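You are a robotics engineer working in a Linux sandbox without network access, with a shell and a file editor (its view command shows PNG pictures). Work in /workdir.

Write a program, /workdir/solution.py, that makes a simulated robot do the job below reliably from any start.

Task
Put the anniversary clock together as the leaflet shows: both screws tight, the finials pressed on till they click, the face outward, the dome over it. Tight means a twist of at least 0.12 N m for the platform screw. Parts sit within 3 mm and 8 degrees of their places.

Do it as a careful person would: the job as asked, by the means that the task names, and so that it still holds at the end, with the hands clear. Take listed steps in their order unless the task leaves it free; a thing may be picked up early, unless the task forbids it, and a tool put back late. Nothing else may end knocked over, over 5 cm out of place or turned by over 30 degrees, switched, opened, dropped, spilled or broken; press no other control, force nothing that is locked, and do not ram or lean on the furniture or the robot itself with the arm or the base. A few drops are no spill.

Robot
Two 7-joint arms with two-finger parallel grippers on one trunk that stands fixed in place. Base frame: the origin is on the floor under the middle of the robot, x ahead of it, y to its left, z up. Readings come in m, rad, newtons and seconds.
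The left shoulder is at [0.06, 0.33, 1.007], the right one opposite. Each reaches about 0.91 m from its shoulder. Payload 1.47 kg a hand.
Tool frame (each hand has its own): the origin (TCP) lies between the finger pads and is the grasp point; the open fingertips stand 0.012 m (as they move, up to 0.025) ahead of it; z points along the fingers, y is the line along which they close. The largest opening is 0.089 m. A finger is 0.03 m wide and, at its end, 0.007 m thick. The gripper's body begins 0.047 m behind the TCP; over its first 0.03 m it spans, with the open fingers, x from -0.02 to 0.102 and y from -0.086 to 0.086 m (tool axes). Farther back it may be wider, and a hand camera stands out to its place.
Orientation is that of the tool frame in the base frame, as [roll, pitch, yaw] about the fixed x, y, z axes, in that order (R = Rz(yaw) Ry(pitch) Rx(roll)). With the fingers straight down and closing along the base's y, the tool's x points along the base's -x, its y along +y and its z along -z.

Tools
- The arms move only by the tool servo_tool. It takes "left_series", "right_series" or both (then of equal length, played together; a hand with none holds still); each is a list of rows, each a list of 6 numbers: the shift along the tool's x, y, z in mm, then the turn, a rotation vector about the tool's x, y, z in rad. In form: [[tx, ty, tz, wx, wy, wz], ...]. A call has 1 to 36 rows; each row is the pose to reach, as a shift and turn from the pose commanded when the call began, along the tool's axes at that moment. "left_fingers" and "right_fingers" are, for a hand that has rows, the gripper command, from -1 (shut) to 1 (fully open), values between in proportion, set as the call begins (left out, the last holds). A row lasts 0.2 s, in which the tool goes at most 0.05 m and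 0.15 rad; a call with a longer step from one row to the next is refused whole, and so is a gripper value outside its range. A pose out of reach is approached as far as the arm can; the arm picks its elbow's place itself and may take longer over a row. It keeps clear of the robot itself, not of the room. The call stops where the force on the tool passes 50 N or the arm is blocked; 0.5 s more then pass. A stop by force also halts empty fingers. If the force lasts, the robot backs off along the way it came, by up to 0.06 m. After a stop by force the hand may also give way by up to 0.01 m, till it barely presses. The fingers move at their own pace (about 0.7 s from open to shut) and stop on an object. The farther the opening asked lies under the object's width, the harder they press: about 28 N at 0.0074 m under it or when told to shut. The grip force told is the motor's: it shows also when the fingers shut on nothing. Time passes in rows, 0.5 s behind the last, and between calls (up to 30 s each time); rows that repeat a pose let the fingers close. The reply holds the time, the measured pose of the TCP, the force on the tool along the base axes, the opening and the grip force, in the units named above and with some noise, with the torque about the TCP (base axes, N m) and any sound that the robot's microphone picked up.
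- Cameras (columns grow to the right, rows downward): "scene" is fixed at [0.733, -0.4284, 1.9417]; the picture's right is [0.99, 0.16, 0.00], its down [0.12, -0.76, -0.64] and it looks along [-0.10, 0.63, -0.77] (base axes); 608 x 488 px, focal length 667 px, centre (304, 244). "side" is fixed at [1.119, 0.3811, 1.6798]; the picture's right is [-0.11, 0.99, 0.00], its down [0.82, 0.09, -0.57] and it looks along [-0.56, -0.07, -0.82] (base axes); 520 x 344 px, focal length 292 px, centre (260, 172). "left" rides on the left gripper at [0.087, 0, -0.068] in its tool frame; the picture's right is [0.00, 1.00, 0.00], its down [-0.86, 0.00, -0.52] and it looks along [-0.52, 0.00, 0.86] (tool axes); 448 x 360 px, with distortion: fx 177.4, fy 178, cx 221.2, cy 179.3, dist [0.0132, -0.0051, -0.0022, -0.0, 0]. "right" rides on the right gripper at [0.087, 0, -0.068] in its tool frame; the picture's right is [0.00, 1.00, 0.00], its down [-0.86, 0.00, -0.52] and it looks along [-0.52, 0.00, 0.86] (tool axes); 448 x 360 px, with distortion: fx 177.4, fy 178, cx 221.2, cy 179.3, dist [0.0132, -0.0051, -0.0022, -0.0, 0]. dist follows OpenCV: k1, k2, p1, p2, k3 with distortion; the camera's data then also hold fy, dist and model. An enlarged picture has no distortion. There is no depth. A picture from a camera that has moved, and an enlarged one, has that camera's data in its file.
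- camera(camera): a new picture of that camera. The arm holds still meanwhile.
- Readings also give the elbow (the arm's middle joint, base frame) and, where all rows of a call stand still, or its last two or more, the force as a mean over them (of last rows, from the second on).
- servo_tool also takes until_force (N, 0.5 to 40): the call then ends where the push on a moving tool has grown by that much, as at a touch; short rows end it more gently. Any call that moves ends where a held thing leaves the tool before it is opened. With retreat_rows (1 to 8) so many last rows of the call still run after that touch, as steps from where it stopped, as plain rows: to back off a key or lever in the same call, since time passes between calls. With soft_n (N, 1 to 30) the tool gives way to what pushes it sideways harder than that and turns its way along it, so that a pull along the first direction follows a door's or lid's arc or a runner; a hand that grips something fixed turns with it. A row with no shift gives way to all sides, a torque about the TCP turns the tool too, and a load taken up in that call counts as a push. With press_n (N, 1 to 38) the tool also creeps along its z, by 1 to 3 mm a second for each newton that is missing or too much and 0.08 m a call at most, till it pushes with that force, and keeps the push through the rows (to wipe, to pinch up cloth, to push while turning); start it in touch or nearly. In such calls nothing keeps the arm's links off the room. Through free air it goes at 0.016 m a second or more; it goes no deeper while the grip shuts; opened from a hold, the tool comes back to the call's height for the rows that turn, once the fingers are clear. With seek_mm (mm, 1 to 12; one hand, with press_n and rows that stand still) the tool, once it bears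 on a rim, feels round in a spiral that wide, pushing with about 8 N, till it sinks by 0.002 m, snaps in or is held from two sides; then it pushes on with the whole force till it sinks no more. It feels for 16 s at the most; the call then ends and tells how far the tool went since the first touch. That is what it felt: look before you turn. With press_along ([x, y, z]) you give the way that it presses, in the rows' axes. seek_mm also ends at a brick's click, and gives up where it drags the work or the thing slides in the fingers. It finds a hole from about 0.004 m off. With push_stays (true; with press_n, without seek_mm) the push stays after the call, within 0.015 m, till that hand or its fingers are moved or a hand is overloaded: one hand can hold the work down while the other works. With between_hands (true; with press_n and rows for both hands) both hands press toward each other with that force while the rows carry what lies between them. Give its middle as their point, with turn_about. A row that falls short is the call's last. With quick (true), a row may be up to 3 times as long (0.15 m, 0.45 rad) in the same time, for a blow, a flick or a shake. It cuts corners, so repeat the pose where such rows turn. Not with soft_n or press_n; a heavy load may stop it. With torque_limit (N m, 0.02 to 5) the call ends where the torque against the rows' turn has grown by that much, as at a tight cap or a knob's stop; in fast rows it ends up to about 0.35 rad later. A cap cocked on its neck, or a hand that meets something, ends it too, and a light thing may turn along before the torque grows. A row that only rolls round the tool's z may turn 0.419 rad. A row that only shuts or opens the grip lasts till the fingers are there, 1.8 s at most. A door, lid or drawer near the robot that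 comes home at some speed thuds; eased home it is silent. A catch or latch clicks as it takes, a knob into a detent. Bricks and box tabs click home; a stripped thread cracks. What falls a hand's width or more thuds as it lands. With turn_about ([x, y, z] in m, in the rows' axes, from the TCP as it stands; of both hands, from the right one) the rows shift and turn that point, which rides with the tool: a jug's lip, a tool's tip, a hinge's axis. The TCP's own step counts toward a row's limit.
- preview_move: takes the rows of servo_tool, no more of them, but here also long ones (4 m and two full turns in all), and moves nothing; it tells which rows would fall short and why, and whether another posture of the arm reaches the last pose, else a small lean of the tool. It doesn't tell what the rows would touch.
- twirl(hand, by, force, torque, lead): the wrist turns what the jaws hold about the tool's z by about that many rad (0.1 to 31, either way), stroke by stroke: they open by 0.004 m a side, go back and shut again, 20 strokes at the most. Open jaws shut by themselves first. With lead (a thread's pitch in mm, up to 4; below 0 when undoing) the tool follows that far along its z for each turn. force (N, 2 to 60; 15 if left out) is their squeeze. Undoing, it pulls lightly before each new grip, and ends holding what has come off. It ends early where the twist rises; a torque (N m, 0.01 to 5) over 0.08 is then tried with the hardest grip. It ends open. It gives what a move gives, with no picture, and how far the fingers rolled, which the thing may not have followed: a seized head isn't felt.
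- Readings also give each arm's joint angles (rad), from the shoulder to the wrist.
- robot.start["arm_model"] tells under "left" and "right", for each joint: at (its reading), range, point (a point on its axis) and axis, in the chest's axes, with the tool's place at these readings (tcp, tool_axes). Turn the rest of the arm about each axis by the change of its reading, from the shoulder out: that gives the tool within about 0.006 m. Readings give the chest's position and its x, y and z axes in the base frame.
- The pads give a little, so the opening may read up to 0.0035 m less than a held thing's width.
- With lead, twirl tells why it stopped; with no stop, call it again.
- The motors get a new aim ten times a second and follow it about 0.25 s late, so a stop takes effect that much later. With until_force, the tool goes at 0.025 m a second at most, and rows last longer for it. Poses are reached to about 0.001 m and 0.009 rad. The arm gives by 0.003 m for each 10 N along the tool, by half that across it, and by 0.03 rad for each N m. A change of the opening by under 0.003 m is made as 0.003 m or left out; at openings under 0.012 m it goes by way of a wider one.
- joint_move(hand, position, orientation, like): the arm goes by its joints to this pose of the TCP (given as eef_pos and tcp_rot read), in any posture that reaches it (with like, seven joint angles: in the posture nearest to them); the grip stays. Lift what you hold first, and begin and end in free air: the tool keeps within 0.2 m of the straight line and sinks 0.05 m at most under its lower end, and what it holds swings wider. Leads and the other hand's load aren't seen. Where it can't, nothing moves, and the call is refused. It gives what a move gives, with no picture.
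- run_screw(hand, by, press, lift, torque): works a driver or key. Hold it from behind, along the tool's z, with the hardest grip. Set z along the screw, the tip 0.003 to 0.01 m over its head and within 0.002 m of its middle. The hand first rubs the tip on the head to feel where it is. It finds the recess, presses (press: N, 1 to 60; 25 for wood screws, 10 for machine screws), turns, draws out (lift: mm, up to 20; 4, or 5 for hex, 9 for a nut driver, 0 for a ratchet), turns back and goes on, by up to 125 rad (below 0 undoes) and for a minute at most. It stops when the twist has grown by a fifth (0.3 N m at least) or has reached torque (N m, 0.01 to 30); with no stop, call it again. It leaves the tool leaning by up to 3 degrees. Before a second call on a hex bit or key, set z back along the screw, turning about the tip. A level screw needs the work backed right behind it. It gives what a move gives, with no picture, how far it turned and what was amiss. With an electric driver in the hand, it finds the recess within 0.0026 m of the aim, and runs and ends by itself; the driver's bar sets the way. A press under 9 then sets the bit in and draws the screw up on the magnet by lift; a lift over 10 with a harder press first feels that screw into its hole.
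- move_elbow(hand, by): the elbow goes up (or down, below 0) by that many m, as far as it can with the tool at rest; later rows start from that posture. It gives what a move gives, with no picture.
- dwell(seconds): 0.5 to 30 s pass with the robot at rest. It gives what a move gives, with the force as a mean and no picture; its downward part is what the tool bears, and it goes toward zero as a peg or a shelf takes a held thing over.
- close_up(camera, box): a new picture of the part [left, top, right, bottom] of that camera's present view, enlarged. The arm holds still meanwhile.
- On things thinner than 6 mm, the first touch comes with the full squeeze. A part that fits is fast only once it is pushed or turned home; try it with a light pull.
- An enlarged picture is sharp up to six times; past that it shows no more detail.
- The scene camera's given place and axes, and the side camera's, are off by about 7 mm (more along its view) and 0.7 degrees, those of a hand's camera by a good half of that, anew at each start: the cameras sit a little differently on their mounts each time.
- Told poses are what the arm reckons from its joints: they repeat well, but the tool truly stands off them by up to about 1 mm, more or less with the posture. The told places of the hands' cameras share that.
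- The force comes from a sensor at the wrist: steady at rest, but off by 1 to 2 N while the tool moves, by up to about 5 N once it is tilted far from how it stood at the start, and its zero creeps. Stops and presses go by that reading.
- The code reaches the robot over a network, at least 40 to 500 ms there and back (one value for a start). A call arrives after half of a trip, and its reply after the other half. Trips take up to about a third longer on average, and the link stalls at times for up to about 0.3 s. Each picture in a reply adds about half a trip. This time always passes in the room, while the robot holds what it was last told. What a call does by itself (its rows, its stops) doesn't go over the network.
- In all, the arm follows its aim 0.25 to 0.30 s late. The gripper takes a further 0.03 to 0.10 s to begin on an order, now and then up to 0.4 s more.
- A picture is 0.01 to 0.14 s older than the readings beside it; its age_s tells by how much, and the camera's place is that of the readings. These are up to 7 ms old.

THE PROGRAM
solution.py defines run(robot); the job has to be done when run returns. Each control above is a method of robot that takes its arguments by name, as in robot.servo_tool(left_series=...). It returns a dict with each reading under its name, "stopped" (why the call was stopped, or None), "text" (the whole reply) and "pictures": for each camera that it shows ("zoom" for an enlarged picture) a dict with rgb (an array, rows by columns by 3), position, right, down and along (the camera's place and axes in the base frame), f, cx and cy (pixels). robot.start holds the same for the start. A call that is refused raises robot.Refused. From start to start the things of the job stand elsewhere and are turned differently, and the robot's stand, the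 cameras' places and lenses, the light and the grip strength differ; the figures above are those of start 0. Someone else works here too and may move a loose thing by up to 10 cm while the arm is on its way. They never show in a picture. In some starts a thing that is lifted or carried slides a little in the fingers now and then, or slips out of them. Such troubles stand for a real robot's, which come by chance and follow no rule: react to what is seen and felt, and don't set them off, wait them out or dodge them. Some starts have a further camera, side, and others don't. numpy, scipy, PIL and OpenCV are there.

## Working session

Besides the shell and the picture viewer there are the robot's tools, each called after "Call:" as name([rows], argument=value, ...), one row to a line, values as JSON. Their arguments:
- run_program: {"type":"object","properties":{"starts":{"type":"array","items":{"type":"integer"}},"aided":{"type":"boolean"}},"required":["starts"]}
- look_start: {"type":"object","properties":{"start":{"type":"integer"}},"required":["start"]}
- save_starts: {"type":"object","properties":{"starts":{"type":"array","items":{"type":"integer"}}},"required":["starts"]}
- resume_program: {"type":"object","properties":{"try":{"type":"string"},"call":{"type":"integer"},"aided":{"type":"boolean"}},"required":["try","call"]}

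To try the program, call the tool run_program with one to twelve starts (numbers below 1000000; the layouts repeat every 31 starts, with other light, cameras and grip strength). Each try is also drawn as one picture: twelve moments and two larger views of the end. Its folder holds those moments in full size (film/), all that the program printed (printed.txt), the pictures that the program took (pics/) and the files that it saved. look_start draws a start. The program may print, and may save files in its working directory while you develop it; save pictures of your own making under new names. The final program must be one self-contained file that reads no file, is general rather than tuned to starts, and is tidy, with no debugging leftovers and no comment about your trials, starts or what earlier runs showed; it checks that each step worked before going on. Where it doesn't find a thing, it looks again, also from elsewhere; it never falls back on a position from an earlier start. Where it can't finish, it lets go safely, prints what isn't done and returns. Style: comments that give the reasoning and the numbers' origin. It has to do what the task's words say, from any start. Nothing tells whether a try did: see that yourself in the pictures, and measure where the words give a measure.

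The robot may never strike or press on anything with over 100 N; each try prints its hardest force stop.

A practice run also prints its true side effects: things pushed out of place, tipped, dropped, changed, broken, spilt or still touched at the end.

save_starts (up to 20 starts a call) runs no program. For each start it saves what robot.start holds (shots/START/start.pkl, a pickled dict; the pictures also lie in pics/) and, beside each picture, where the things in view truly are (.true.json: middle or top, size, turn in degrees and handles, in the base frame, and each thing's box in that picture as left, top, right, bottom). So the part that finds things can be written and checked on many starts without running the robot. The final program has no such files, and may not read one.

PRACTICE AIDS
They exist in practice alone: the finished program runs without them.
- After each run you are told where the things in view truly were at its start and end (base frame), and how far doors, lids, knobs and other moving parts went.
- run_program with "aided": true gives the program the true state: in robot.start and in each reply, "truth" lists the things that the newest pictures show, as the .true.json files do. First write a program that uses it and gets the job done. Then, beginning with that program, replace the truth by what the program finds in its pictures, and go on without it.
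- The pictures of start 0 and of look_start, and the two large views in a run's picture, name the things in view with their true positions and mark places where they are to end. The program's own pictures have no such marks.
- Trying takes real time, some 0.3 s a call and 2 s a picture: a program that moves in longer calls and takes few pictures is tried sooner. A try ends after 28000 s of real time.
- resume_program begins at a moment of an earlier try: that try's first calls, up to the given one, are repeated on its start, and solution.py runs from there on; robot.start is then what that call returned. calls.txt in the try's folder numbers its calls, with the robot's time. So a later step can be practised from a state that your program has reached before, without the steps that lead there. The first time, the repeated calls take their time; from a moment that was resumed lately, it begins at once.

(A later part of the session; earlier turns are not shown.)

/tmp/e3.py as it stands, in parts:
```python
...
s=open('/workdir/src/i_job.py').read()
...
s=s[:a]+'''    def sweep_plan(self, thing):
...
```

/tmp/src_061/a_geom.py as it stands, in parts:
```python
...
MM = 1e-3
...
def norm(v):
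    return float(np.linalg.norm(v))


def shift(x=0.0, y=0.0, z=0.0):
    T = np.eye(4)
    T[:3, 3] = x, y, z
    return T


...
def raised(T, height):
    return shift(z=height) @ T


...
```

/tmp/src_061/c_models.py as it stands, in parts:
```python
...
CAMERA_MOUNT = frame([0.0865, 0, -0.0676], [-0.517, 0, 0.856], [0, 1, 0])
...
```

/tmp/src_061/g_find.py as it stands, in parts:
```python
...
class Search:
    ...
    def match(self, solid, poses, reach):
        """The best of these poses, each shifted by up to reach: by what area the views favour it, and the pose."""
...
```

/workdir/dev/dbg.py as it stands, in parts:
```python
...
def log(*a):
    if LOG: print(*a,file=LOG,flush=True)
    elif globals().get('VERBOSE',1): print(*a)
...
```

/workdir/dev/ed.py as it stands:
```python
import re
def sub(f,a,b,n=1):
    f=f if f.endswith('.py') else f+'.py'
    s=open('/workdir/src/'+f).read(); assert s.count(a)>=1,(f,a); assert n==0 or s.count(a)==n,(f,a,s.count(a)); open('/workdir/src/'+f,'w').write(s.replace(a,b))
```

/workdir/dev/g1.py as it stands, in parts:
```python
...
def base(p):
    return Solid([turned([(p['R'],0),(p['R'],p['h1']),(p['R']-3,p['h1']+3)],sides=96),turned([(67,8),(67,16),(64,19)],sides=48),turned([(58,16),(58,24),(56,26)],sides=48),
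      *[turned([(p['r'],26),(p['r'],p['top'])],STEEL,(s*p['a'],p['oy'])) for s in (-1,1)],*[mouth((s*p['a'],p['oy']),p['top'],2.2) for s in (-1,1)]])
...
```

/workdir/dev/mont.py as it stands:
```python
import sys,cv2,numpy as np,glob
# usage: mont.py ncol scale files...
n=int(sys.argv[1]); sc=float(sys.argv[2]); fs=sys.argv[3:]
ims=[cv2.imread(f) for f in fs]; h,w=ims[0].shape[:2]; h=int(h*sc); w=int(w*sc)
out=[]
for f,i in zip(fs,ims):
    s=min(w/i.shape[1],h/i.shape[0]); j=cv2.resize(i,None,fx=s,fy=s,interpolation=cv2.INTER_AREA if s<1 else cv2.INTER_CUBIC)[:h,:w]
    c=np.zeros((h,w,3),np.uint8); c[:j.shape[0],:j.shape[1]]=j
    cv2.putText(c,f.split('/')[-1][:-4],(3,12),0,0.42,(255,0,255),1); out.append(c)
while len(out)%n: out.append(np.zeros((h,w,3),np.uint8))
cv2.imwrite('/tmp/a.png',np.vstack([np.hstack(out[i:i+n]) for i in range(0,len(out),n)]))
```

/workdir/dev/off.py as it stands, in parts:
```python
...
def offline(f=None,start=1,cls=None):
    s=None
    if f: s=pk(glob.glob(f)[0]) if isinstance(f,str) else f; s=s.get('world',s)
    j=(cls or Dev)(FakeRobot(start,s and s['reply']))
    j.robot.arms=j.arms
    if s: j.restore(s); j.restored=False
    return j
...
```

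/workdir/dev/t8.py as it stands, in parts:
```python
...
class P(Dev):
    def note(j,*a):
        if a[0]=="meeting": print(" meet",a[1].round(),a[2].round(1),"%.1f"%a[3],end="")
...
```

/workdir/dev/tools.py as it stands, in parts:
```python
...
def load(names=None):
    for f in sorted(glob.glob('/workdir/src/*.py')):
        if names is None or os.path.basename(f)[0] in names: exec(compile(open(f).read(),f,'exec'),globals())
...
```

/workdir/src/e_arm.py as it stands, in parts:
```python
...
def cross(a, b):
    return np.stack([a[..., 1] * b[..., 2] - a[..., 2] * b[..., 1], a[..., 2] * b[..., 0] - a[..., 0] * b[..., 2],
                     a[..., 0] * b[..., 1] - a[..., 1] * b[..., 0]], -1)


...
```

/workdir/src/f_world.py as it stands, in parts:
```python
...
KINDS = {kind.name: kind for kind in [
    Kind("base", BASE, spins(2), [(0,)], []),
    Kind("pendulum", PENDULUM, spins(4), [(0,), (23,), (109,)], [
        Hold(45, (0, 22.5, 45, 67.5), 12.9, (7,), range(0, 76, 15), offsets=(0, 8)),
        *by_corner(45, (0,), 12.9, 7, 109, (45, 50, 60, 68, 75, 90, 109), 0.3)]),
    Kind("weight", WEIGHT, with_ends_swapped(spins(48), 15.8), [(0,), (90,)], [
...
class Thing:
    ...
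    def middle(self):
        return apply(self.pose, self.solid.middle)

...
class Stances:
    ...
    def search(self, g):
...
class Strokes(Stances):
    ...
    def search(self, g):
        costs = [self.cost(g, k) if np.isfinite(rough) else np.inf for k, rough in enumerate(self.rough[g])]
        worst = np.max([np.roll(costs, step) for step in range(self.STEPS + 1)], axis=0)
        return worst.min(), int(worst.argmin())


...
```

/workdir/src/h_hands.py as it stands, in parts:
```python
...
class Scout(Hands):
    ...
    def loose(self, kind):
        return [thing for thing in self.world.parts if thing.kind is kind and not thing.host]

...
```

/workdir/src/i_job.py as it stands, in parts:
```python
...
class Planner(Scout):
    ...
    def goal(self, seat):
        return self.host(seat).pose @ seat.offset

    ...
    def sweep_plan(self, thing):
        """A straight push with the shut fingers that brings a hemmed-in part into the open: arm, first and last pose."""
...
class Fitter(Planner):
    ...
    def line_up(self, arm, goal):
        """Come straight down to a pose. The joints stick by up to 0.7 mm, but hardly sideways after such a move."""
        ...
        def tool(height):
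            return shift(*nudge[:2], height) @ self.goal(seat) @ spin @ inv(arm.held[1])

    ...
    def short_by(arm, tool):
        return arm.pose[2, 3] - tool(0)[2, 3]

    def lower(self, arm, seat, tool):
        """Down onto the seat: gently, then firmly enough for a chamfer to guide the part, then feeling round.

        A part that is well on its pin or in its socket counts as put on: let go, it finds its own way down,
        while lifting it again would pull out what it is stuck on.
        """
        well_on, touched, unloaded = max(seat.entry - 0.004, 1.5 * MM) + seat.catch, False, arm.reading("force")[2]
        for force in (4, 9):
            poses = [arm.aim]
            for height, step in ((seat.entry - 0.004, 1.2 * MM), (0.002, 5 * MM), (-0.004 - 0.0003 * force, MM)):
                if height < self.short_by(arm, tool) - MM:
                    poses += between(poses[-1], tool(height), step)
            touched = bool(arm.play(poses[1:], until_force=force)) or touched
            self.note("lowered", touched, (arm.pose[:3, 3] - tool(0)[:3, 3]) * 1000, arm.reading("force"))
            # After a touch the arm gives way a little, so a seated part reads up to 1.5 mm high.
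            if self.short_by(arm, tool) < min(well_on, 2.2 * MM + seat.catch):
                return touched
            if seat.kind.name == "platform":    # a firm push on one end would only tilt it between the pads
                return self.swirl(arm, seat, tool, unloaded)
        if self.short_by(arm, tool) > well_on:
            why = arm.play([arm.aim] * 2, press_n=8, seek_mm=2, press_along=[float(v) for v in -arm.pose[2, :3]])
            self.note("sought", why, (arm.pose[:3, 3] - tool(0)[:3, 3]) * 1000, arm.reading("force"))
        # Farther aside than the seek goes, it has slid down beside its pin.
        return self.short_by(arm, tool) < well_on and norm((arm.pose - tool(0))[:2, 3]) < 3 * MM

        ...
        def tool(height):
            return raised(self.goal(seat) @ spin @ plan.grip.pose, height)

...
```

```bash
cd /workdir; for s in 37 41 31 33; do echo == $s; grep -n "TROUBLE" runs/061_start$s/log.txt | cut -c1-150 | head -6; done; cat dev/lg3.sh; grep -n "sweep inf" -B14 runs/061_start41/log.txt | grep -v " jm " | cut -c1-170 | head -50
```

```text
== 37
432:TROUBLE the finial's place is not where it was ['work', 'bring', 'insert', 'aim_at']
522:TROUBLE no hand can take the finial as it lay ['work', 'bring', 'take']
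623:TROUBLE the dome slipped out of the right hand ['work', 'bring', 'insert', 'travel', 'cross_over', 'swing_to', 'use']
645:TROUBLE the base, the dome or the leaflet is nowhere to be seen ['work', 'survey', 'survey']
667:TROUBLE the base, the dome or the leaflet is nowhere to be seen ['work', 'survey', 'survey']
689:TROUBLE the base, the dome or the leaflet is nowhere to be seen ['work', 'survey', 'survey']
== 41
507:TROUBLE the finial has not stayed in its place ['work', 'bring', 'insert', 'confirm']
598:TROUBLE no hand can take the finial as it lay ['work', 'bring', 'take']
== 31
586:TROUBLE the face has not stayed in its place ['work', 'bring', 'insert', 'confirm']
== 33
235:TROUBLE the fingers closed to 3.8 mm on the screw ['work', 'bring', 'take', 'hand_over', 'grasp']
#!/bin/bash
# lg3.sh RUN from to [skip]
awk -v a=$2 -v b=$3 '{ if (match($0,/^ *#[0-9]+/)) {s=substr($0,RSTART,RLENGTH); gsub(/[ #]/,"",s); n=s+0} if (n>=a && n<=b) print }' /workdir/runs/$1/log.txt | grep -v " jm \|^      \|base turn\|step fit\|without\|line up\|twirl {${4:+\|$4}" | sed 's/  */ /g; s/\[.work., //; s/ t=[0-9]*//' | awk '/ plan /{p=$0; next} {if(p!=""){print p; p=""} print}' | cut -c1-${W:-120}
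583-#1135 t=1606 examine finial [656.7  37.6 746.9] tilt 90.4 0.7442
584-#1135 t=1606 plan finial left 0.1904 None inf staged None
585-#1135 t=1606 plan finial left 0.1904 None inf staged None
586-#1135 t=1606 without dome 0 inf inf
587-#1135 t=1606 plan finial left 0.1904 None inf staged None
588-#1135 t=1606 without screwdriver 0 inf inf
589-#1135 t=1606 plan finial left 0.1904 None inf staged None
590-#1135 t=1606 without face 0 inf inf
591-#1135 t=1606 plan finial left 0.1904 None inf staged None
592-#1135 t=1606 without dome 3 inf inf
593-#1135 t=1606 plan finial left 0.1904 None inf staged None
594-#1135 t=1606 without screwdriver 3 inf inf
595-#1135 t=1606 plan finial left 0.1904 None inf staged None
596-#1135 t=1606 without face 3 inf inf
597:#1135 t=1606 sweep inf
```

```bash
cd /workdir; W=150 dev/lg3.sh 061_start41 1000 1200 "pressed\|host" | head -60;  echo; W=150 dev/lg3.sh 061_start37 840 1060 "pressed\|host" | head -50
```

```text
#1047 survey table 0.7400 
#1059 plan finial left 0.1869 right 2.3969 direct [ -21.5 0. 20.91 0. 1570.8 0. ]
#1068 examine finial [ 689. -296.3 754.3] tilt 90.6 0.9645
#1068 plan finial left 0.1869 right 2.3775 direct [ -21.5 0. 20.91 0. 1570.8 0. ]
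#1072 last look finial [ 689. -296.4 754.3] tilt 90.5 0.9091 0.9706
#1075 grip finial 0.0117 0.0115 [-0.39 -0.26 -0.27 3.55 4.15 0.52]
#1081 in hand finial [603.8 78.2 906.3] tilt 0.2 0.9828 [ 0.05 0.05 -0.22 -0. -4.06 0.81]
#1085 mark bit [604.7 79. 875.2] tilt 0.0 0.8519 [ 0.07 0.09 -0. ] 0.8001
#1087 lowered True [ 0.13 -0.1 5.83] [-4.2 2.6 3.2]
#1088 lowered True [0.33 0.2 4.93] [-3.6 2.9 2.3]
#1089 sought None [0.73 1.5 1.33] [-4.1 1.2 10.8]
#1093 confirm finial [605.2 79.5 888.6] tilt 0.5 0.9167 [-0.48 -0.27 1.08 -3.55 -8.29 -0. ]
#1093 step press finial 1 home
#1102 touched 0.0063 [ 0.37 -0.96 2.54] [ 0.3 0.5 -0.3] 0.0
 #1125 servo_tool heard snap stopped None
#1129 confirm finial [603.8 79.2 887.9] tilt 0.4 0.8333 [ 0.17 -0.01 0.39 -1.41 8.07 0. ]
#1129 plan finial left 0.1904 None inf staged None
#1135 examine finial [656.7 37.6 746.9] tilt 90.4 0.7442
#1135 plan finial left 0.1904 None inf staged None
#1135 sweep inf
TROUBLE no hand can take the finial as it lay 'bring', 'take']

#895 survey table 0.7395 
#911 plan finial left 0.3316 right 2.4137 direct [ -21.5 0. 20.91 0. 1570.8 0. ]
#920 examine finial [ 682. -267.7 755.5] tilt 90.8 0.9215
#920 plan finial left 0.3316 right 2.2794 direct [ -21.5 0. 18.41 0. 1570.8 0. ]
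#924 last look finial [ 682. -267.7 755.6] tilt 91.0 0.839 0.8515
#927 grip finial 0.0117 0.0116 [ 0.19 0.6 -0.99 -1.56 1.36 4.08]
#933 in hand finial [669.9 66.8 906.9] tilt 0.4 0.541 [ 0.12 -0.06 0.59 -0. 0.44 0.77]
#937 mark bit [670.3 68.2 875.6] tilt 0.0 0.7407 [-0.13 -0. -0. ] 0.815
#939 lowered True [-0.49 -0.05 6.51] [-1.1 -0.9 0.5]
#940 lowered True [0.11 0.35 5.41] [-0.1 -0.5 0.2]
#941 sought None [0.51 0.65 1.81] [-1.4 -0.6 8.1]
#944 confirm finial [671.9 68.1 889.3] tilt 1.1 0.7119 [ -1.17 0.89 1.44 12.52 -14.43 -0. ]
#944 step press finial 2 home
#953 touched 0.1816 [0.24 0.07 1.72] [-0.4 -0.1 0.3] 0.0
 #969 servo_tool heard snap stopped None
#973 confirm finial [668.7 66.9 888.6] tilt 0.3 0.9231 [ 0.9 -0.29 0.73 5.54 3.52 0. ]
#973 plan finial left 0.7383 None inf staged None
#984 examine finial [622.9 52.7 745.2] tilt 95.5 0.8182
#984 plan finial left 0.7383 None inf staged None
#984 sweep inf
TROUBLE no hand can take the finial as it lay 'bring', 'take']
```

```bash
cd /workdir; W=150 dev/lg3.sh 061_start41 900 1046 "pressed\|host" | tail -18;  echo; W=150 dev/lg3.sh 061_start37 760 894 "pressed\|host" | tail -14; ls runs/061_start41 | grep "^n1135\|^n09[6-9].*jpg\|^n10[0-3].*jpg" | tr '\n' ' '; ls runs/061_start37 | grep "^n0984\|^n08[3-8].*jpg" | tr '\n' ' '; grep -A12 "#1047 .*survey" runs/061_start41/log.txt | head -8; grep -A12 "#895 .*survey" runs/061_start37/log.txt | head -8
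```

```text
#928 last look finial [ 774.3 -272.6 754.5] tilt 90.6 0.8208 0.9649
#931 grip finial 0.0117 0.012 [-0.09 0.09 0.6 1.4 -0.55 -3.92]
#938 in hand finial [592.9 46.6 906.1] tilt 0.1 0.8481 [ 0.12 -0.05 -0.13 0.17 -0.29 -0.1 ]
#942 mark bit [591.4 49.9 875.1] tilt 0.1 0.9286 [-0.35 0.97 -0.01] 0.4116
#946 lowered True [0.66 0.38 7.92] [ 0.1 -0.6 1.2]
#947 lowered True [0.76 0.18 7.82] [-0.2 -0.7 1.4]
 #948 servo_tool heard None stopped stopped in row 2 (right hand): it sank and bears again, or is held from two sides; the commanded pose is now the m
#948 sought stopped in row 2 (right hand): it sank and bears again, or is held from two sides; the commanded pose is now the measured one [ 0.96 -4.22
#951 in hand finial [593.2 45.6 907. ] tilt 1.5 0.8182 [-0.24 0.07 -0.72 2.14 0.83 -1.24]
#955 mark bit [590.4 49.8 875.3] tilt 0.1 0.7857 [-0.15 0.33 -0. ] 0.3857
#958 lowered True [ 0.6 -0.22 7.44] [-0.1 -0.5 1. ]
#959 lowered True [ 0.5 -0.42 7.44] [ 0. -1.1 1.2]
#960 sought None [-0.8 2.28 2.64] [ 2.2 -3.7 8.5]
 #961 servo_tool heard thud stopped None
#963 confirm finial [590.9 49.8 887.5] tilt 0.2 0.0233 [-0.01 -0.44 -0. 1.87 -0.08 -0. ]
#968 confirm finial [588.8 55.9 893.8] tilt 17.6 0.0686 [ 2.33 1.32 7.06 143.84 268.35 0.33]
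#971 confirm finial [590.1 50.9 885.9] tilt 9.2 0.0859 [ 1.56 -2.62 -1.44 -161.27 -13.58 -0.06]
TROUBLE the finial has not stayed in its place 'bring', 'insert', 'confirm']

#763 plan finial left 0.3279 right 2.4014 direct [ -21.5 0. 20.91 0. 1570.8 0. ]
#771 examine finial [ 681.9 -267.8 755.8] tilt 90.8 0.9267
#771 plan finial left 0.3279 right 2.2106 direct [ -21.5 0. 18.41 0. 1570.8 0. ]
#775 last look finial [ 682. -267.8 755.8] tilt 90.7 0.9207 0.88
#778 grip finial 0.0117 0.0116 [ 0.45 -0.23 -0.67 -3.57 7.79 1.58]
#784 in hand finial [670. 66.6 906.5] tilt 0.2 0.5333 [ 0.06 -0.01 0.25 -0. 0.28 0.49]
#788 mark bit [671.1 67.5 875.5] tilt 0.1 0.7778 [ 0.05 -0.03 0. ] 0.8151
#790 lowered True [-0.22 -0.15 8.29] [-0.6 -0.6 0.6]
#791 lowered True [-0.52 -0.15 8.09] [-0.3 -0.3 0.3]
#792 sought None [-4.12 -0.55 3.39] [1.6 0.3 8.6]
#795 in hand finial [663.5 64.8 898.8] tilt 0.6 0.5082 [ 0.01 -0.07 0. -0. -0.91 0.48]
#799 mark bit [672. 68. 875.6] tilt 0.1 0.0 [0. 0. 0.] 0.7677
TROUBLE the finial's place is not where it was 'bring', 'insert', 'aim_at']
#806 set down True [0.49 0.12 0.33]
n0963_confirm_finial0.jpg n0968_confirm_finial0.jpg n0971_confirm_finial0.jpg n1135_examine_finial0.jpg n1135_examine_finial0.pkl n1135_examine_finial1.jpg n1135_examine_finial1.pkl n0984_examine_finial0.jpg n0984_examine_finial0.pkl n0984_examine_finial1.jpg n0984_examine_finial1.pkl #1047 t=1462 survey table 0.7400 
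      base [595.  66. 788.] t0 
      dome [751.   2. 838.] t0 
      screwdriver [ 588. -154.  761.] t82 
      finial [ 689. -296.  754.] t90 
      face [766. 315. 776.] t4 
      finial [657.  37. 745.] t89
   #1048 jm left dt 9.8 dq 0.98 dp 0.31 miss 0.06 0.6 [ 0.9  0.2 -0.2  2.2 -0.7  0.7  0.1]  
#895 t=1339 survey table 0.7395 
      base [687.  76. 789.] t0 
      dome [ 798. -448.  836.] t1 
      screwdriver [ 589. -158.  761.] t81 
      finial [ 683. -268.  754.] t91 
      face [767. 316. 776.] t4 
      finial [622.  56. 744.] t90
   #896 jm left dt 10.5 dq 1.92 dp 0.43 miss 0.04 0.3 [ 0.4  0.4  0.   2.5  0.  -0.5 -0. ]  
```

```bash
cd /workdir; grep -n "FINIAL" -A3 src/c_models.py | head -24; cat /tmp/g1.py; python /tmp/g1.py finial | cut -c1-200 | tail -64
```

```text
48:FINIAL_PIN = Solid([pin((0, 0), 0, 6.5)])
49:FINIAL = Solid([turned([(5.85, 0), (5.85, 16.1), (2.5, 19.1)]), turned([(2.5, 19.1), (4.1, 22.5), (0.7, 31)])])
50-
51-# The dial is on the face's -y side.
52-FACE = Solid([
import glob,re,sys
kind=sys.argv[1]
for r in sorted(glob.glob('/workdir/runs/05[789]_start*')+glob.glob('/workdir/runs/06*_start*')):
    cur=None; out=[]
    for l in open(r+'/log.txt'):
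        if ' grip '+kind in l: cur=[]; out.append(cur)
        elif ' grip ' in l or ' step ' in l: cur=None
        elif cur is not None:
            if ' mark ' in l:
                m=re.search(r'\] tilt \S+ (\S+) \[(.*?)\] (\S+)',l); m and cur.append('| sz%.2f m%.1f'%(float(m.group(3)),sum(float(x)**2 for x in m.group(2).split())**.5))
            m=re.search(r'(lowered|sought|stood) \S+ \[(.*?)\]',l)
            if m: cur.append(m.group(1)[:2]+'%.1f'%float(m.group(2).split()[2]))
    print(r[14:].replace('start',''),' ;; '.join(' '.join(c) for c in out if c))
057_0 lo6.5 lo6.0 so1.3 ;; lo2.2 lo2.1
057_1 
057_10 lo6.8 lo6.6 ;; lo1.7
057_12 
057_17 lo2.3 lo2.1 ;; lo1.5
057_2 
057_3 
057_5 lo8.2 lo7.8 so5.2 lo6.4 lo5.0 so4.8 lo5.2 lo4.8 so4.6 lo4.8 lo5.3 so5.0 lo4.7 lo4.6 so4.1 lo5.1 lo5.1 so4.8 lo4.5 lo4.3 so4.0 lo5.0 lo5.0 so3.6
058_1 | sz0.81 m0.4 lo6.4 lo5.7 so2.1 ;; | sz0.81 m0.2 lo5.3 lo5.1 so2.1
058_12 
058_2 | sz0.84 m0.1 lo1.9 ;; | sz0.81 m0.1 lo2.1
058_3 
058_4 
058_5 
058_6 | sz0.79 m0.2 lo5.6 lo2.3 ;; | sz0.79 m0.1 lo2.5 lo2.6 so1.7
058_7 | sz0.81 m0.2 lo7.8 lo3.1 so2.8 | sz0.79 m0.0
059_11 
059_34 | sz0.42 m1.8 lo7.5 lo7.2 | sz0.40 m0.3 lo7.3 lo7.2 so2.0 ;; | sz0.82 m0.2 lo6.0 lo6.7 so1.8 ;; | sz0.81 m0.1 lo4.3 lo4.7 so1.8
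059_35 | sz0.81 m0.3 lo2.1 ;; | sz0.81 m0.4 lo2.5
059_36 
059_38 | sz0.81 m0.2 lo2.9 ;; | sz0.81 m0.4 lo2.3
059_43 | sz0.81 m0.1 lo7.8 lo6.5 so2.9 ;; | sz0.80 m0.2 lo2.4
059_8 | sz0.81 m0.3 lo2.1 ;; | sz0.81 m0.4 lo5.7 lo2.3
059_9 | sz0.81 m0.1 lo5.4 lo4.4 so1.6 ;; | sz0.82 m0.1 lo4.9 lo2.1
060_11 | sz0.82 m0.5 lo5.7 lo2.4 ;; | sz0.82 m0.3 lo6.1 lo5.9 so0.8
060_13 
060_14 | sz0.82 m0.4 lo1.4 ;; | sz0.81 m0.2 lo1.5
060_15 | sz0.81 m0.7 lo8.9 lo9.1 | sz0.80 m0.7 lo9.0 lo8.9 so3.7 ;; | sz0.82 m0.5 lo8.4 lo8.7 so3.6
060_16 | sz0.81 m0.1 lo7.0 lo6.5 so2.4 ;; | sz0.81 m0.2 lo7.3 lo6.5 so2.1
060_18 | sz0.38 m0.4 lo6.5 lo3.1 ;; | sz0.82 m3.6 lo7.3 lo6.8 so5.7 ;; | sz0.83 m0.2 lo6.4 lo6.4 so2.4 ;; | sz0.79 m0.1 lo5.2 lo2.6
060_19 | sz0.40 m0.9 lo7.3 lo7.1 so1.5 | sz0.35 m2.0 lo7.4 lo7.4 so6.0 | sz0.35 m1.7 lo6.2 lo4.0 ;; | sz0.82 m0.1 lo2.3
060_36 | sz0.81 m0.1 lo4.6 lo1.9 ;; | sz0.81 m0.1 lo5.3 lo2.2
061_13 | sz0.80 m0.1 lo6.0 lo2.0 ;; | sz0.81 m0.3 lo6.9 lo5.7 so2.0
061_31 | sz0.83 m0.4 lo6.2 lo5.7 so1.8 ;; | sz0.83 m0.1 lo6.9 lo6.6 so1.3
061_32 
061_33 | sz0.81 m0.1 lo2.2 ;; | sz0.83 m0.1 lo6.5 lo2.9
061_37 | sz0.82 m0.1 lo8.3 lo8.1 so3.4 | sz0.77 m0.0 ;; | sz0.81 m0.1 lo6.5 lo5.4 so1.8 ;; | sz0.83 m1.1 lo1.4
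061_41 | sz0.41 m1.0 lo7.9 lo7.8 | sz0.39 m0.4 lo7.4 lo7.4 so2.6 ;; | sz0.80 m0.1 lo5.8 lo4.9 so1.3 ;; | sz0.81 m0.3 lo5.7 lo5.9 so1.3
061_49 | sz0.81 m0.4 lo6.8 lo6.7 so2.2 ;; | sz0.82 m0.3 lo6.8 lo6.6 so2.6
061_50 
```

```bash
cd /workdir; cat > /tmp/g2.py <<'EOF'
import glob,re,sys,pickle,numpy as np
from scipy.spatial.transform import Rotation as R
np.set_printoptions(precision=1,suppress=True,linewidth=200)
def arr(s): return np.array([float(x) for x in s.split()])
for r in sorted(glob.glob('/workdir/runs/05[89]_start*')+glob.glob('/workdir/runs/06*_start*')):
    try: Q={q[0]:q for q in pickle.load(open(r+'/q.pkl','rb'))}
    except: continue
    on=False; line=''
    for l in open(r+'/log.txt'):
        if ' grip finial' in l: on=True
        elif ' grip ' in l or ' step ' in l:
            on=False
            if line: print(line); line=''
        elif on:
            m=re.match(r'#(\d+)',l)
            if not m: continue
            n=int(m.group(1))
            if ' in hand ' in l:
                if line: print(line)
                v=arr(re.findall(r'\[(.*?)\]',l)[-1]); line='%s ih%s sh%s'%(r[14:].replace('start',''),v[[0,2,4]],re.search(r'tilt \S+ (\S+)',l).group(1)[:4])
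            m=re.search(r'(lowered|sought|line up) .*?\[(.*?)\](?: \[(.*?)\])?',l.replace('line up','line up x'))
            if m and m.group(1)!='line up' and n in Q:
                M=R.from_euler('xyz',Q[n][5][1]).as_matrix(); y=M[:,1]; f=np.cross(y,[0,0,1]); f*=np.sign(f@(M[:,2]-M[:,0])); B=np.array([f,np.cross([0,0,1],f),[0,0,1]])
                if 'lo' not in line[20:]: line+=' %s lean%.0f'%(Q[n][1][0],np.degrees(np.arccos(-M[2,2]))*np.sign(M[2,0]))
                line+=' %s%s'%(m.group(1)[:2],B@arr(m.group(2)))
                if m.group(1)=='sought': line+=' F%s'%(B@arr(m.group(3)))
            if ' confirm ' in l and 'cf' not in line: line+=' cf%s'%re.search(r'tilt \S+ (\S+)',l).group(1)[:4]
    if line: print(line)
EOF
python /tmp/g2.py | grep lo | sed 's/  */ /g; s/\[ /[/g' | cut -c1-170
```

```text
058_1 ih[-0. -0.1 -0.2] sh0.83 r lean90 lo[-0.1 -0.2 6.4] lo[0.6 -0.5 5.7] so[-0. -0. 2.1] F[2.9 -0.7 7. ] cf0.84
058_1 ih[-0. -0.4 -3.7] sh0.94 l lean90 lo[0. 0.6 5.3] lo[0.5 0.3 5.1] so[0.5 0.3 2.1] F[-1.2 2.6 7.4] cf0.84
058_2 ih[0. 0.3 1. ] sh0.66 r lean90 lo[-0. -0. 1.9] cf0.70
058_2 ih[-0.1 -0.5 -2.1] sh0.96 l lean90 lo[0.3 -0.1 2.1] cf0.91
058_6 ih[0.1 0.3 -1.9] sh0.77 r lean90 lo[-0. 0.1 5.6] lo[0.2 -0.1 2.3] cf0.83
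058_6 ih[0.1 0. -3.9] sh0.82 r lean90 lo[-0.4 -0.3 2.5] lo[-0.3 -0.3 2.6] so[-0.6 0.9 1.7] F[0.3 -3.4 6.9] cf0.93
058_7 ih[0.1 -0.3 -8.2] sh0.91 r lean91 lo[0.1 -0.1 7.8] lo[0.5 0.4 3.1] so[1.6 0.2 2.8] F[-1.7 0.1 8.7]
059_34 ih[-0.2 -0.6 0.6] sh0.71 r lean-30 lo[-0.1 0.1 7.5] lo[-0.1 -0.6 7.2] so[-3. 1.3 2.6] F[-1.2 0.6 0.3]
059_34 ih[-0.3 -1. 0.8] sh0.72 r lean-30 lo[0.2 -0.3 7.3] lo[0. -0.4 7.2] so[-2.3 0.9 2. ] F[-1.1 0.9 6.6] cf0.93
059_34 ih[-0.1 -0.1 -1.3] sh0.92 l lean90 lo[-0.1 -0.1 6. ] lo[0.7 -0.2 6.7] so[-0.4 -0.5 1.8] F[-0.9 0.3 7.8] cf0.83
059_34 ih[0.3 0.1 6. ] sh0.74 r lean-1 lo[-0. -0.2 4.3] lo[-0.3 -0. 4.7] so[0.6 0.5 1.8] F[-1. -0.9 6.7] cf0.93
059_35 ih[-0. -0.5 -3.5] sh0.86 l lean90 lo[0.4 -0.1 2.1] cf0.89
059_35 ih[0. -0.2 -5.2] sh0.83 l lean90 lo[0.4 -0.2 2.5] cf0.85
059_38 ih[0.1 0.3 -2.8] sh0.93 r lean91 lo[-0.3 -0. 2.9] cf0.92
059_38 ih[-0. -0.3 -2.3] sh0.96 l lean90 lo[-0. 0.2 2.3] cf0.94
059_43 ih[-0.1 0.1 4.1] sh0.98 r lean90 lo[0.4 -0. 7.8] lo[-0.6 0. 6.5] so[0.7 0.7 2.9] F[-2.2 -1. 8.2] cf0.88
059_43 ih[-0.2 -0.5 2.3] sh0.90 l lean90 lo[-0.2 0.3 2.4] cf0.91
059_8 ih[-0. 0.3 0.8] sh1.0 r lean90 lo[0.5 -0.1 2.1] cf0.89
059_8 ih[0.1 0.5 -2.7] sh0.96 r lean91 lo[0.1 -0.4 5.7] lo[0.5 0.3 2.3] cf0.92
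059_9 ih[0.1 0.3 -1.7] sh0.57 l lean90 lo[0.2 -0.1 5.4] lo[0.3 -0.2 4.4] so[0.9 -0.4 1.6] F[1.7 1.3 5.5] cf0.81
059_9 ih[-0.2 -0.7 1.8] sh0.77 l lean89 lo[-0.7 0. 4.9] lo[-0. -0.6 2.1] cf0.89
060_11 ih[-0. 0.1 -2.2] sh0.83 r lean90 lo[0. 0.4 5.7] lo[0. -0.3 2.4] cf0.87
060_11 ih[-0.2 -0.3 1.6] sh0.91 r lean90 lo[-0.3 0.2 6.1] lo[0.7 0.5 5.9] so[0.9 -0.6 0.8] F[-1.5 0.9 8.4] cf0.85
060_14 ih[-0.1 0.2 0.3] sh0.91 r lean90 lo[0.2 0.2 1.4] cf0.96
060_14 ih[0.1 -0.3 -6.3] sh0.80 r lean90 lo[0.8 0.1 1.5] cf0.91
060_15 ih[0.1 -0.2 -6.5] sh0.75 r lean91 lo[0.4 -0.2 8.9] lo[0.8 0.1 9.1] so[-2.5 0.2 4.2] F[0. 0.1 1.6]
060_15 ih[0.1 -0.2 -7.2] sh0.81 r lean91 lo[0.6 -0.1 9. ] lo[0.6 -0.1 8.9] so[-2.2 -0.3 3.7] F[2.1 0.5 8.1] cf0.8
060_15 ih[-0. -0.1 -0.9] sh0.8 r lean91 lo[-0. -0.1 8.4] lo[0.4 0.4 8.7] so[-1.6 -0.1 3.6] F[-2.4 0.9 8. ] cf0.91
060_16 ih[-0.1 -0.2 -0.9] sh0.93 r lean90 lo[0. -0.5 7. ] lo[0.1 0.1 6.5] so[-0.7 0.3 2.4] F[-0. 0.9 8.3] cf1.0
060_16 ih[-0. 0.2 -0.1] sh0.87 r lean90 lo[0.4 -0. 7.3] lo[-0.1 -0.4 6.5] so[0.5 -1.1 2.1] F[-1.2 0.6 8. ] cf0.88
060_18 ih[0.4 1.2 -0.6] sh0.86 l lean-30 lo[-0.6 -0.6 6.5] lo[-0.1 -0.1 3.1] cf0.91
060_18 ih[0. -0.1 -3.6] sh0.92 l lean90 lo[0.1 0.3 7.3] lo[0.2 0.1 6.8] so[1.3 1.2 5.7] F[-1.4 -2.7 8.1]
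060_18 ih[-0.1 -0.8 -2.9] sh0.86 l lean90 lo[-0.1 0.4 6.4] lo[-0.1 0.4 6.4] so[-0.3 -1. 2.4] F[-1.9 1.6 8.3] cf0.98
060_18 ih[-0. -0.5 2.2] sh0.69 l lean-0 lo[-0.5 -0. 5.2] lo[-0.5 -0.2 2.6] cf0.89
060_19 ih[-0.1 -0.7 -0.4] sh0.83 r lean-30 lo[0. 0.6 7.3] lo[0.1 0.7 7.1] so[-3.2 0.9 1.5] F[1.1 0.3 8.9]
060_19 ih[-0.2 -1.2 -0. ] sh0.82 r lean-30 lo[-0.1 0.2 7.4] lo[0. 0.3 7.4] so[-0.1 1. 6. ] F[-1. 1.1 9.2]
060_19 ih[-0.3 -1.3 0.2] sh0.44 r lean-30 lo[0.3 0.2 6.2] lo[1. -0. 4.] cf0.18
060_19 ih[-0.1 -0.2 -0.5] sh0.56 r lean90 lo[0.2 -0.3 2.3] cf0.82
060_36 ih[-0. -0. -0.2] sh0.85 r lean90 lo[0.1 -0.2 4.6] lo[0.4 0.2 1.9] cf0.96
060_36 ih[-0.1 -0.1 0.2] sh0.44 l lean90 lo[0.1 -0.2 5.3] lo[0. 0. 2.2] cf0.68
061_13 ih[-0.1 -0.9 -4.5] sh0.88 l lean90 lo[0.1 -0.1 6. ] lo[0. -0.2 2. ] cf0.81
061_13 ih[-0.1 -0.8 -4.1] sh0.88 l lean90 lo[0. -0.5 6.9] lo[-0.4 -0.1 5.7] so[-1.3 -0.5 2. ] F[2.9 -0.7 7.3] cf1.0
061_31 ih[0.3 -0.1 -12.3] sh0.94 l lean91 lo[-0. -0. 6.2] lo[0.1 0.1 5.7] so[-0.6 0.2 1.8] F[2.8 4.8 4.7] cf0.85
061_31 ih[-0.1 -0.3 -1.2] sh0.87 l lean90 lo[-0.3 -0.1 6.9] lo[-0.5 0.2 6.6] so[0.4 0.1 1.3] F[0.4 1.9 2. ] cf0.78
061_33 ih[0.1 0.6 -1.3] sh0.69 r lean91 lo[0.2 0.6 2.2] cf0.75
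061_33 ih[-0.1 -0.4 -1.2] sh0.72 l lean90 lo[-0.1 0.3 6.5] lo[0.3 0.3 2.9] cf0.92
061_37 ih[0.1 0.2 0.3] sh0.53 r lean91 lo[-0.3 -0.1 8.3] lo[-0.5 0.1 8.1] so[-4. 1. 3.4] F[1.6 -0.3 8.6]
061_37 ih[0.1 0.6 0.4] sh0.54 r lean90 lo[-0.5 0.1 6.5] lo[0.2 0.3 5.4] so[0.7 0.4 1.8] F[-1.5 -0. 8.1] cf0.71
061_37 ih[0.2 -0. -6.4] sh0.93 l lean91 lo[0. 0.3 1.4] cf0.92
061_41 ih[0.1 -0.1 -0.3] sh0.84 r lean-30 lo[0.1 -0.8 7.9] lo[-0.1 -0.8 7.8] so[-4.2 0.9 2.1] F[0.1 -0.2 2. ]
061_41 ih[-0.2 -0.7 0.8] sh0.81 r lean-30 lo[-0.4 -0.5 7.4] lo[-0.6 -0.3 7.4] so[2.4 -0.2 2.6] F[-4.3 -0.6 8.5] cf0.02
061_41 ih[0.1 -0.2 -4.1] sh0.98 r lean91 lo[0.1 -0.1 5.8] lo[0.4 0. 4.9] so[1.3 1.1 1.3] F[-3.3 2.7 10.8] cf0.91
061_41 ih[-0. -0.2 -3.5] sh0.94 l lean90 lo[0.1 -0.1 5.7] lo[0.2 0.3 5.9] so[0. 0.3 1.3] F[3. -0.6 6.5] cf0.86
061_49 ih[0.1 -0.2 -7. ] sh0.96 l lean90 lo[-0.5 0.6 6.8] lo[-0.5 0.5 6.7] so[-0.5 0.2 2.2] F[-1.5 -2.7 9.6] cf0.86
061_49 ih[0.1 0.1 -3.1] sh0.85 l lean90 lo[-0.4 0.1 6.8] lo[-0.5 0.1 6.6] so[-1.1 -0.1 2.6] F[3.8 0.6 7.4] cf0.91
```

```bash
cd /workdir; for k in weight pillar face movement pendulum; do sed "s/grip finial/grip $k/" /tmp/g2.py > /tmp/g3.py; python /tmp/g3.py | grep lo > /tmp/o1; echo "== $k: $(wc -l < /tmp/o1) tries, $(grep -c ' so' /tmp/o1) seeks"; grep ' so' /tmp/o1 | sed 's/ih\[[^]]*\]//; s/F\[[^]]*\]//; s/  */ /g; s/\[ /[/g' | cut -c1-130 | tail -22; done
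```

```text
== weight: 123 tries, 4 seeks
059_9 sh0.61 r lean-30 lo[-1.1 -0.3 15.7] lo[2.2 0.3 13.3] so[-1.5 1.4 3.2] cf0.6
060_18 sh0.74 l lean0 lo[0.1 -0.5 12.8] lo[0.1 -0.4 12.5] so[0.6 1.4 -0.2] cf0.75
060_36 sh0.75 l lean-0 lo[0.5 -0.3 15.2] lo[-0. -0.2 14.8] so[-0.5 -1.6 -0. ] cf0.62
061_37 sh0.82 l lean1 lo[-0.1 -0.2 12.8] lo[-0.5 -0.5 12.4] so[-0. -0.1 -0.2] cf0.80
== pillar: 59 tries, 4 seeks
060_11 sh0.70 l lean4 lo[-0.5 0.5 70.5] lo[-0.7 0.1 70. ] so[4.8 -1. -2.8] 
061_31 sh0.39 l lean1 lo[-0.5 0.3 69.6] lo[-0.3 -0.3 69.4] so[0.8 0.2 -3.7] cf0.68
061_33 sh0.69 l lean5 lo[-0.6 -0.1 70.6] lo[-0.3 -0.3 70.2] so[1.1 -0. -1.2] cf0.65
061_33 sh0.71 l lean5 lo[-0.2 -0.2 70.7] lo[0.6 -0.3 69.9] so[1.1 0.1 -0.9] cf0.61
== face: 23 tries, 3 seeks
059_8 sh0.66 l lean-0 lo[-0.7 1.2 17.5] lo[-0.3 0.6 17.5] so[0.5 -0.2 -16. ] cf0.96
061_31 sh1.0 l lean60 lo[-0.1 -0.2 18.9] lo[-0.3 -0.2 18.8] so[3.5 -0.6 3.2] 
061_31 sh0.39 l lean60 lo[-0.3 -0. 18.4] lo[-0.3 -0. 18.3] so[0. -0. -12.6] cf0.84
== movement: 40 tries, 21 seeks
058_1 sh0.72 r lean0 lo[0.2 -0. 9.4] lo[0.3 -0.1 9.4] so[2. 0.8 1.1] cf0.50
058_5 sh0.75 r lean19 lo[-0.3 -0.2 10.9] lo[-0.2 -0.1 10.9] so[0.8 0.5 10.9] 
058_5 sh0.74 r lean19 lo[0.2 0.1 10.2] lo[-0.2 -0. 10.3] so[-1.2 0.4 10.4] 
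058_5 sh0.74 r lean19 lo[-0.4 -0.2 10.1] lo[0.2 -0.1 10.1] so[1.4 1.2 10. ] 
058_5 sh0.72 r lean19 lo[-0. 0.1 9.9] lo[-0.7 0.4 10.1] so[-0.7 -0.1 10.1] 
058_5 sh0.72 r lean19 lo[-0.2 -0. 10. ] lo[0.3 0.3 10. ] so[-0. 1.4 10.1] 
058_5 sh0.76 r lean19 lo[-0.6 -0.1 10.1] lo[-0.2 -0.1 10. ] so[0.6 0.1 9.9] 
058_5 sh0.74 r lean19 lo[-0.1 0.2 10.1] lo[-0.3 0.2 10.1] so[1.3 2.3 10. ] 
058_5 sh0.74 r lean18 lo[-0.3 -0.3 10.2] lo[0.4 -0.3 10.1] so[-0.3 0.2 10.2] 
058_7 sh0.47 r lean15 lo[-0.4 -0.2 8.9] lo[-0.2 0.2 8.9] so[-1.5 -3.2 0.8] 
058_7 sh0.70 r lean16 lo[-0.1 -0.5 8.4] lo[0.3 -0.1 8.4] so[-0.8 -3.9 0.7] 
058_7 sh0.67 r lean23 lo[-0.3 0.1 8.7] lo[0.1 0.1 8.7] so[2.9 -3.2 2.1] 
058_7 sh0.41 r lean22 lo[-0.1 -0.4 8.4] lo[0.1 -0.2 8.4] so[1.1 -3.4 1.9] 
058_7 sh0.44 r lean22 lo[-0.4 0.2 8.7] lo[-0.4 -0.2 8.7] so[0.5 -2.1 8.4] 
058_7 sh0.44 r lean22 lo[0. -0.3 8.6] lo[0.3 -0.3 8.4] so[1.7 -3.9 1.9] 
058_7 sh0.41 r lean23 lo[-0.1 -0.2 8.4] lo[-0.1 -0.1 8.4] so[2.3 -2.5 1.7] 
058_7 sh0.44 r lean22 lo[-0.6 -0.3 8.7] lo[0.4 0.4 8.5] so[-0.1 -0.3 8.5] 
058_7 sh0.47 r lean16 lo[0.2 -0.4 8.2] lo[0.1 -0.1 8.2] so[-1.5 0.1 0.2] cf0.81
059_43 sh0.59 r lean30 lo[-0. 0.1 9. ] lo[0.2 0.3 9. ] so[1.1 0.9 0.7] cf0.79
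060_36 sh0.74 r lean13 lo[-0.8 -0.1 9. ] lo[0.2 0.1 9.1] so[-1.1 0.5 0.8] cf0.76
061_49 sh0.81 l lean0 lo[0. -0.9 9. ] lo[-0.1 -0.3 9. ] so[1.5 0.4 0.8] cf0.95
== pendulum: 32 tries, 0 seeks
```

```bash
cd /workdir; grep -n "0\.087\|MOUNT" src/*.py | cut -c1-160 | head; W=150 dev/lg3.sh 061_start31 1100 1400 "pressed\|finial" | grep -n "face\|lowered\|sought\|TROUBLE\|host\|heard" | sed -n 1,40p
```

```text
src/c_models.py:114:CAMERA_MOUNT = frame([0.0865, 0, -0.0676], [-0.517, 0, 0.856], [0, 1, 0])
src/d_vision.py:10:        self.tool, self.rgb = self.told @ inv(CAMERA_MOUNT), picture["rgb"]
src/h_hands.py:62:        before = (arm.pose @ CAMERA_MOUNT)[:3, 3]
src/h_hands.py:77:        x, y, z = apply(inv(arm.pose @ CAMERA_MOUNT @ arm.eye.offset), point)
src/h_hands.py:108:            T[:, :3, 3] = point - T[:, :3, :3] @ apply(CAMERA_MOUNT, way * np.array([0, np.sin(bearing), np.cos(bearing)]))
src/h_hands.py:109:            sight = (T @ CAMERA_MOUNT)[:, :3, 3] - point
1:#1101 confirm face [446.1 405.3 867.1] tilt 0.9 0.0 [ -0.72 0.73 0.08 4.33 13.6 -19.47]
2:#1106 confirm face [446.2 405.3 867.5] tilt 1.1 0.0 [ -0.89 0.39 0.53 -12.19 15.41 -38.38]
3:TROUBLE the face has not stayed in its place 'bring', 'insert', 'confirm']
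5:#1205 plan face left 0.6808 None inf staged None
6:#1215 examine face [405.9 503.2 741.5] tilt 88.8 0.7143
7:#1215 plan face left 0.6808 left 5.1448 direct [ -17.63 -0. 39.52 -1583.51 1583.51 -914.24]
8:#1219 last look face [405.9 503.3 741.3] tilt 89.4 0.7634 0.8843
9:#1222 grip face 0.0496 0.05 [ 0.11 -0.09 -0.78 4.21 -2.14 2.65]
10:#1229 in hand face [446.9 403.6 900.7] tilt 0.1 1.0 [ 0.08 0.03 -0.35 0.46 -6.2 -0.63]
11:#1231 host movement [450.1 396.2 856.5] tilt 0.0 0.8511 [-0.54 -0.46 -0.05 0.28 -0.21 -0.8 ]
12:#1236 lowered True [ 0.27 -0.04 18.89] [ 0.4 -1.1 0. ]
13:#1237 lowered True [ 0.27 -0.24 18.79] [ 0.4 -1. -0.2]
14: #1238 servo_tool heard None stopped stopped in row 2 (left hand): it sank and bears again, or is held from two sides; the commanded pose is now the m
15:#1238 sought stopped in row 2 (left hand): it sank and bears again, or is held from two sides; the commanded pose is now the measured one [-0.73 3.46 
16:#1241 in hand face [446.3 408.7 896.7] tilt 1.0 0.3905 [-0.18 -0.01 -0.4 0.48 -0.33 -0.29]
17:#1243 host movement [450.6 396.1 856.5] tilt 0.0 0.7982 [ -0.33 0.31 -0.03 -0.07 -0.06 -14.26]
18:#1246 lowered True [ 0.13 -0.27 18.38] [ 0.2 -0.8 -0.5]
19:#1247 lowered True [ 0.13 -0.27 18.28] [ 0.3 -0.8 -0.4]
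20: #1248 servo_tool heard None stopped stopped in row 2 (left hand): it sank and bears again, or is held from two sides; the commanded pose is now the m
21:#1248 sought stopped in row 2 (left hand): it sank and bears again, or is held from two sides; the commanded pose is now the measured one [ 0.03 0.03 
22:#1252 confirm face [446.9 404.6 867.3] tilt 0.5 0.8475 [0.32 0.4 0.33 3.59 7.58 5.94]
29:#1275 host base [451. 391.8 787.5] tilt 0.0 1.0 [-1.1 -0.61 0.05 -0. 0.01 -0. ]
31:#1289 lowered True [0.26 0.2 1.31] [-0.4 0. -2.8]
```

```bash
cd /workdir; W=170 dev/lg3.sh 061_start31 1070 1100 "pressed\|finial" | head -20; sed -n 52,60p src/c_models.py; grep -n "^MOVEMENT" -A10 src/c_models.py;  for r in runs/059_start* runs/06*_start*; do grep -h "sought" $r/log.txt | grep -c "sank" ; done | tr '\n' ' '; python dev/mont.py 3 0.8 runs/061_start31/n1229_inhand_face0.jpg runs/061_start31/n1241_inhand_face0.jpg runs/061_start31/n1243_host_movement0.jpg
```

```text
#1073 last look face [398.1 687.7 776. ] tilt 0.0 0.9003 0.9892
#1076 grip face 0.0496 0.05 [ 0.31 -0.4 -0.01 0.73 -1.01 0.39]
#1083 in hand face [447.7 405.6 901.1] tilt 0.5 0.8136 [ 0.01 0.06 -0.81 -0.6 -14.22 0.79]
#1085 host movement [448.8 396.8 856.6] tilt 0.1 0.9111 [ 0.2 -0.52 0.07 0.15 0.61 -14.75]
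#1091 lowered True [-0.91 2.15 5.76] [1.2 0. 0.5]
#1092 lowered True [0.69 0.15 1.56] [ 1.2 -0.2 1.3]
 #1093 servo_tool heard thud, thud stopped None
#1096 confirm face [446.5 405.9 867. ] tilt 0.5 0.0806 [-0.69 0.19 0.02 -1.96 -8.56 -6.79]
FACE = Solid([
    Piece([(s * x, y, z) for s in SIDES for y in (-1.5, 1.5)
           for x, z in [(23.3, 0), (24.8, 1.5), (24.8, 48.9), (13, 55.4), (0.1, 57.4)]], BRASS),
    Piece([(22 * np.cos(a), y, 27 + 22 * np.sin(a)) for a in np.arange(32) * np.pi / 16 for y in (-1.6, -1.4)], DIAL)])

KNOB = Solid([turned([(9.5, 193.6), (11, 192), (11, 180), (7, 175.3)]), turned([(7, 175.3), (14.5, 171.5), (14.5, 170)])])
DOME = Solid(
    [*KNOB.pieces,
     *[Piece([(r * np.cos(t), r * np.sin(t), z) for t in (a, a + np.pi / 16) for r in (62.5, 63.7) for z in (0, 5.4)],
42:MOVEMENT = Solid([
43-    block(24, 11, (0, CASE_TOP)), block(28.4, (-18, -11), (0, 3)),
44-    *[block((s * 21, s * 28.4), (-18, -15), (0, 21.3)) for s in SIDES],
45-    *[block((s * 25.6, s * 28.4), (-15, -11), (0, 21.3)) for s in SIDES],
46-    *[pin((s * 17, 2), CASE_TOP, 42.5) for s in SIDES]])
47-
48-FINIAL_PIN = Solid([pin((0, 0), 0, 6.5)])
49-FINIAL = Solid([turned([(5.85, 0), (5.85, 16.1), (2.5, 19.1)]), turned([(2.5, 19.1), (4.1, 22.5), (0.7, 31)])])
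50-
51-# The dial is on the face's -y side.
52-FACE = Solid([
0 1 0 0 0 1 1 2 0 0 0 1 0 0 0 1 0 2 0 1 0 1 1 0 
```

View /tmp/a.png

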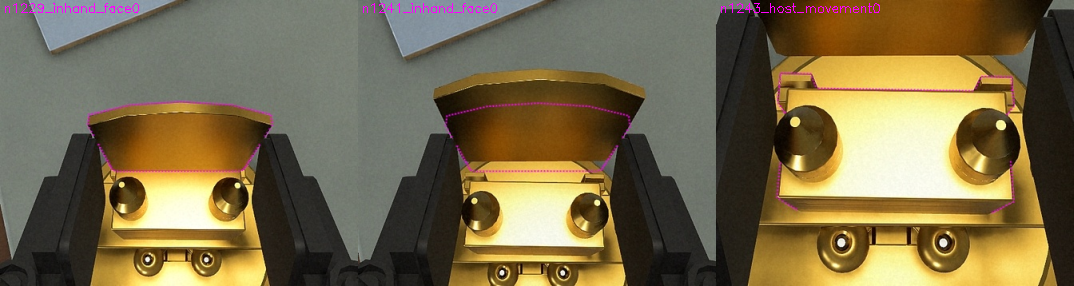

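```bash
cd /workdir; export OMP_NUM_THREADS=1 OPENBLAS_NUM_THREADS=1; cat > /tmp/e4.py <<'EOF'
exec(open('/workdir/dev/ed.py').read())
sub('i_job','''    def lower(self, arm, seat, tool):
''','''    def lower(self, arm, seat, tool, may_correct=True):
''')
sub('i_job','''        if self.short_by(arm, tool) > well_on:
            why =''','''        if seat.kind.name == "finial" and may_correct:
            # A pin that is met too soon stands higher than believed, and so nearer along the camera's line of sight.
            sight = (raised(arm.pose, 0.012) @ CAMERA_MOUNT - self.goal(seat))[:3, 3]
            error = shift(*sight / sight[2] * np.clip(self.short_by(arm, tool) - seat.entry + 0.3 * MM, 0, 3 * MM))
            if norm(error[:2, 3]) > 0.9 * MM:
                self.note("met too soon", error[:3, 3] * 1000)
                self.line_up(arm, error @ tool(seat.entry + 0.003))
                return self.lower(arm, seat, lambda height: error @ tool(height), False)
        if self.short_by(arm, tool) > well_on:
            why =''')
EOF
python /tmp/e4.py
cat > /tmp/c5.py <<'EOF'
__name__='x'
exec(open('/workdir/dev/t8.py').read())
for f,lay in (('runs/061_start41/n1135_examine_finial0.pkl',10),('runs/061_start37/n0984_examine_finial0.pkl',6)):
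    j=offline(f,lay,P); th=min(j.loose(KINDS['finial']),key=lambda t:t.middle[2]); print(th.middle,j.base.middle,[ (t.kind.name,t.middle.round(3)) for t in j.world.parts if not t.host])
    sw=j.sweep_plan(th); print(sw and (sw[0].name,sw[1][:3,3]*1000,sw[2][:3,3]*1000,sw[1][:3,2]))
EOF
python /tmp/c5.py;  python dev/mont.py 2 0.9 runs/061_start41/n1135_examine_finial0.jpg runs/061_start37/n0984_examine_finial0.jpg; W=150 dev/lg3.sh 061_start41 1136 1260 "pressed\|host" | head -14;
```

```text
[0.66 0.04 0.75] [0.6  0.06 0.79] [('base', array([0.6 , 0.06, 0.79])), ('dome', array([0.75, 0.  , 0.84])), ('screwdriver', array([ 0.59, -0.15,  0.76])), ('face', array([0.77, 0.32, 0.78])), ('finial', array([0.66, 0.04, 0.74]))]
None
[0.62 0.06 0.74] [0.68 0.08 0.79] [('base', array([0.69, 0.07, 0.79])), ('dome', array([ 0.8 , -0.45,  0.84])), ('screwdriver', array([ 0.59, -0.16,  0.76])), ('face', array([0.77, 0.32, 0.78])), ('finial', array([0.62, 0.06, 0.74]))]
None
#1210 survey table 0.7400 
#1224 plan finial left 0.1922 left 2.5839 direct [ -21.5 0. 20.91 0. 1570.8 0. ]
#1232 examine finial [533.8 160.2 746.1] tilt 90.7 0.9235
#1232 plan finial left 0.1922 left 2.549 direct [ -21.5 0. 20.91 0. 1570.8 0. ]
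#1236 last look finial [533.7 160.1 746.2] tilt 90.4 0.8114 0.8911
#1239 grip finial 0.0117 0.0115 [-0.3 -0.16 -0.07 -5.61 -2.24 -2.76]
#1246 in hand finial [591.6 46.6 905.8] tilt 0.4 0.9492 [-0.01 0.07 -0.22 0. -3.45 0.87]
#1250 mark bit [591.7 47.1 875.3] tilt 0.1 0.8846 [ 0.14 -0.29 -0. ] 0.8148
#1256 lowered True [ 0.06 -0.13 5.69] [0.5 0.1 0.6]
#1257 lowered True [0.26 0.27 5.89] [ 0.3 -0.4 -0.4]
#1258 sought None [0.06 0.27 1.29] [ 2.9 -1. 6.5]
```

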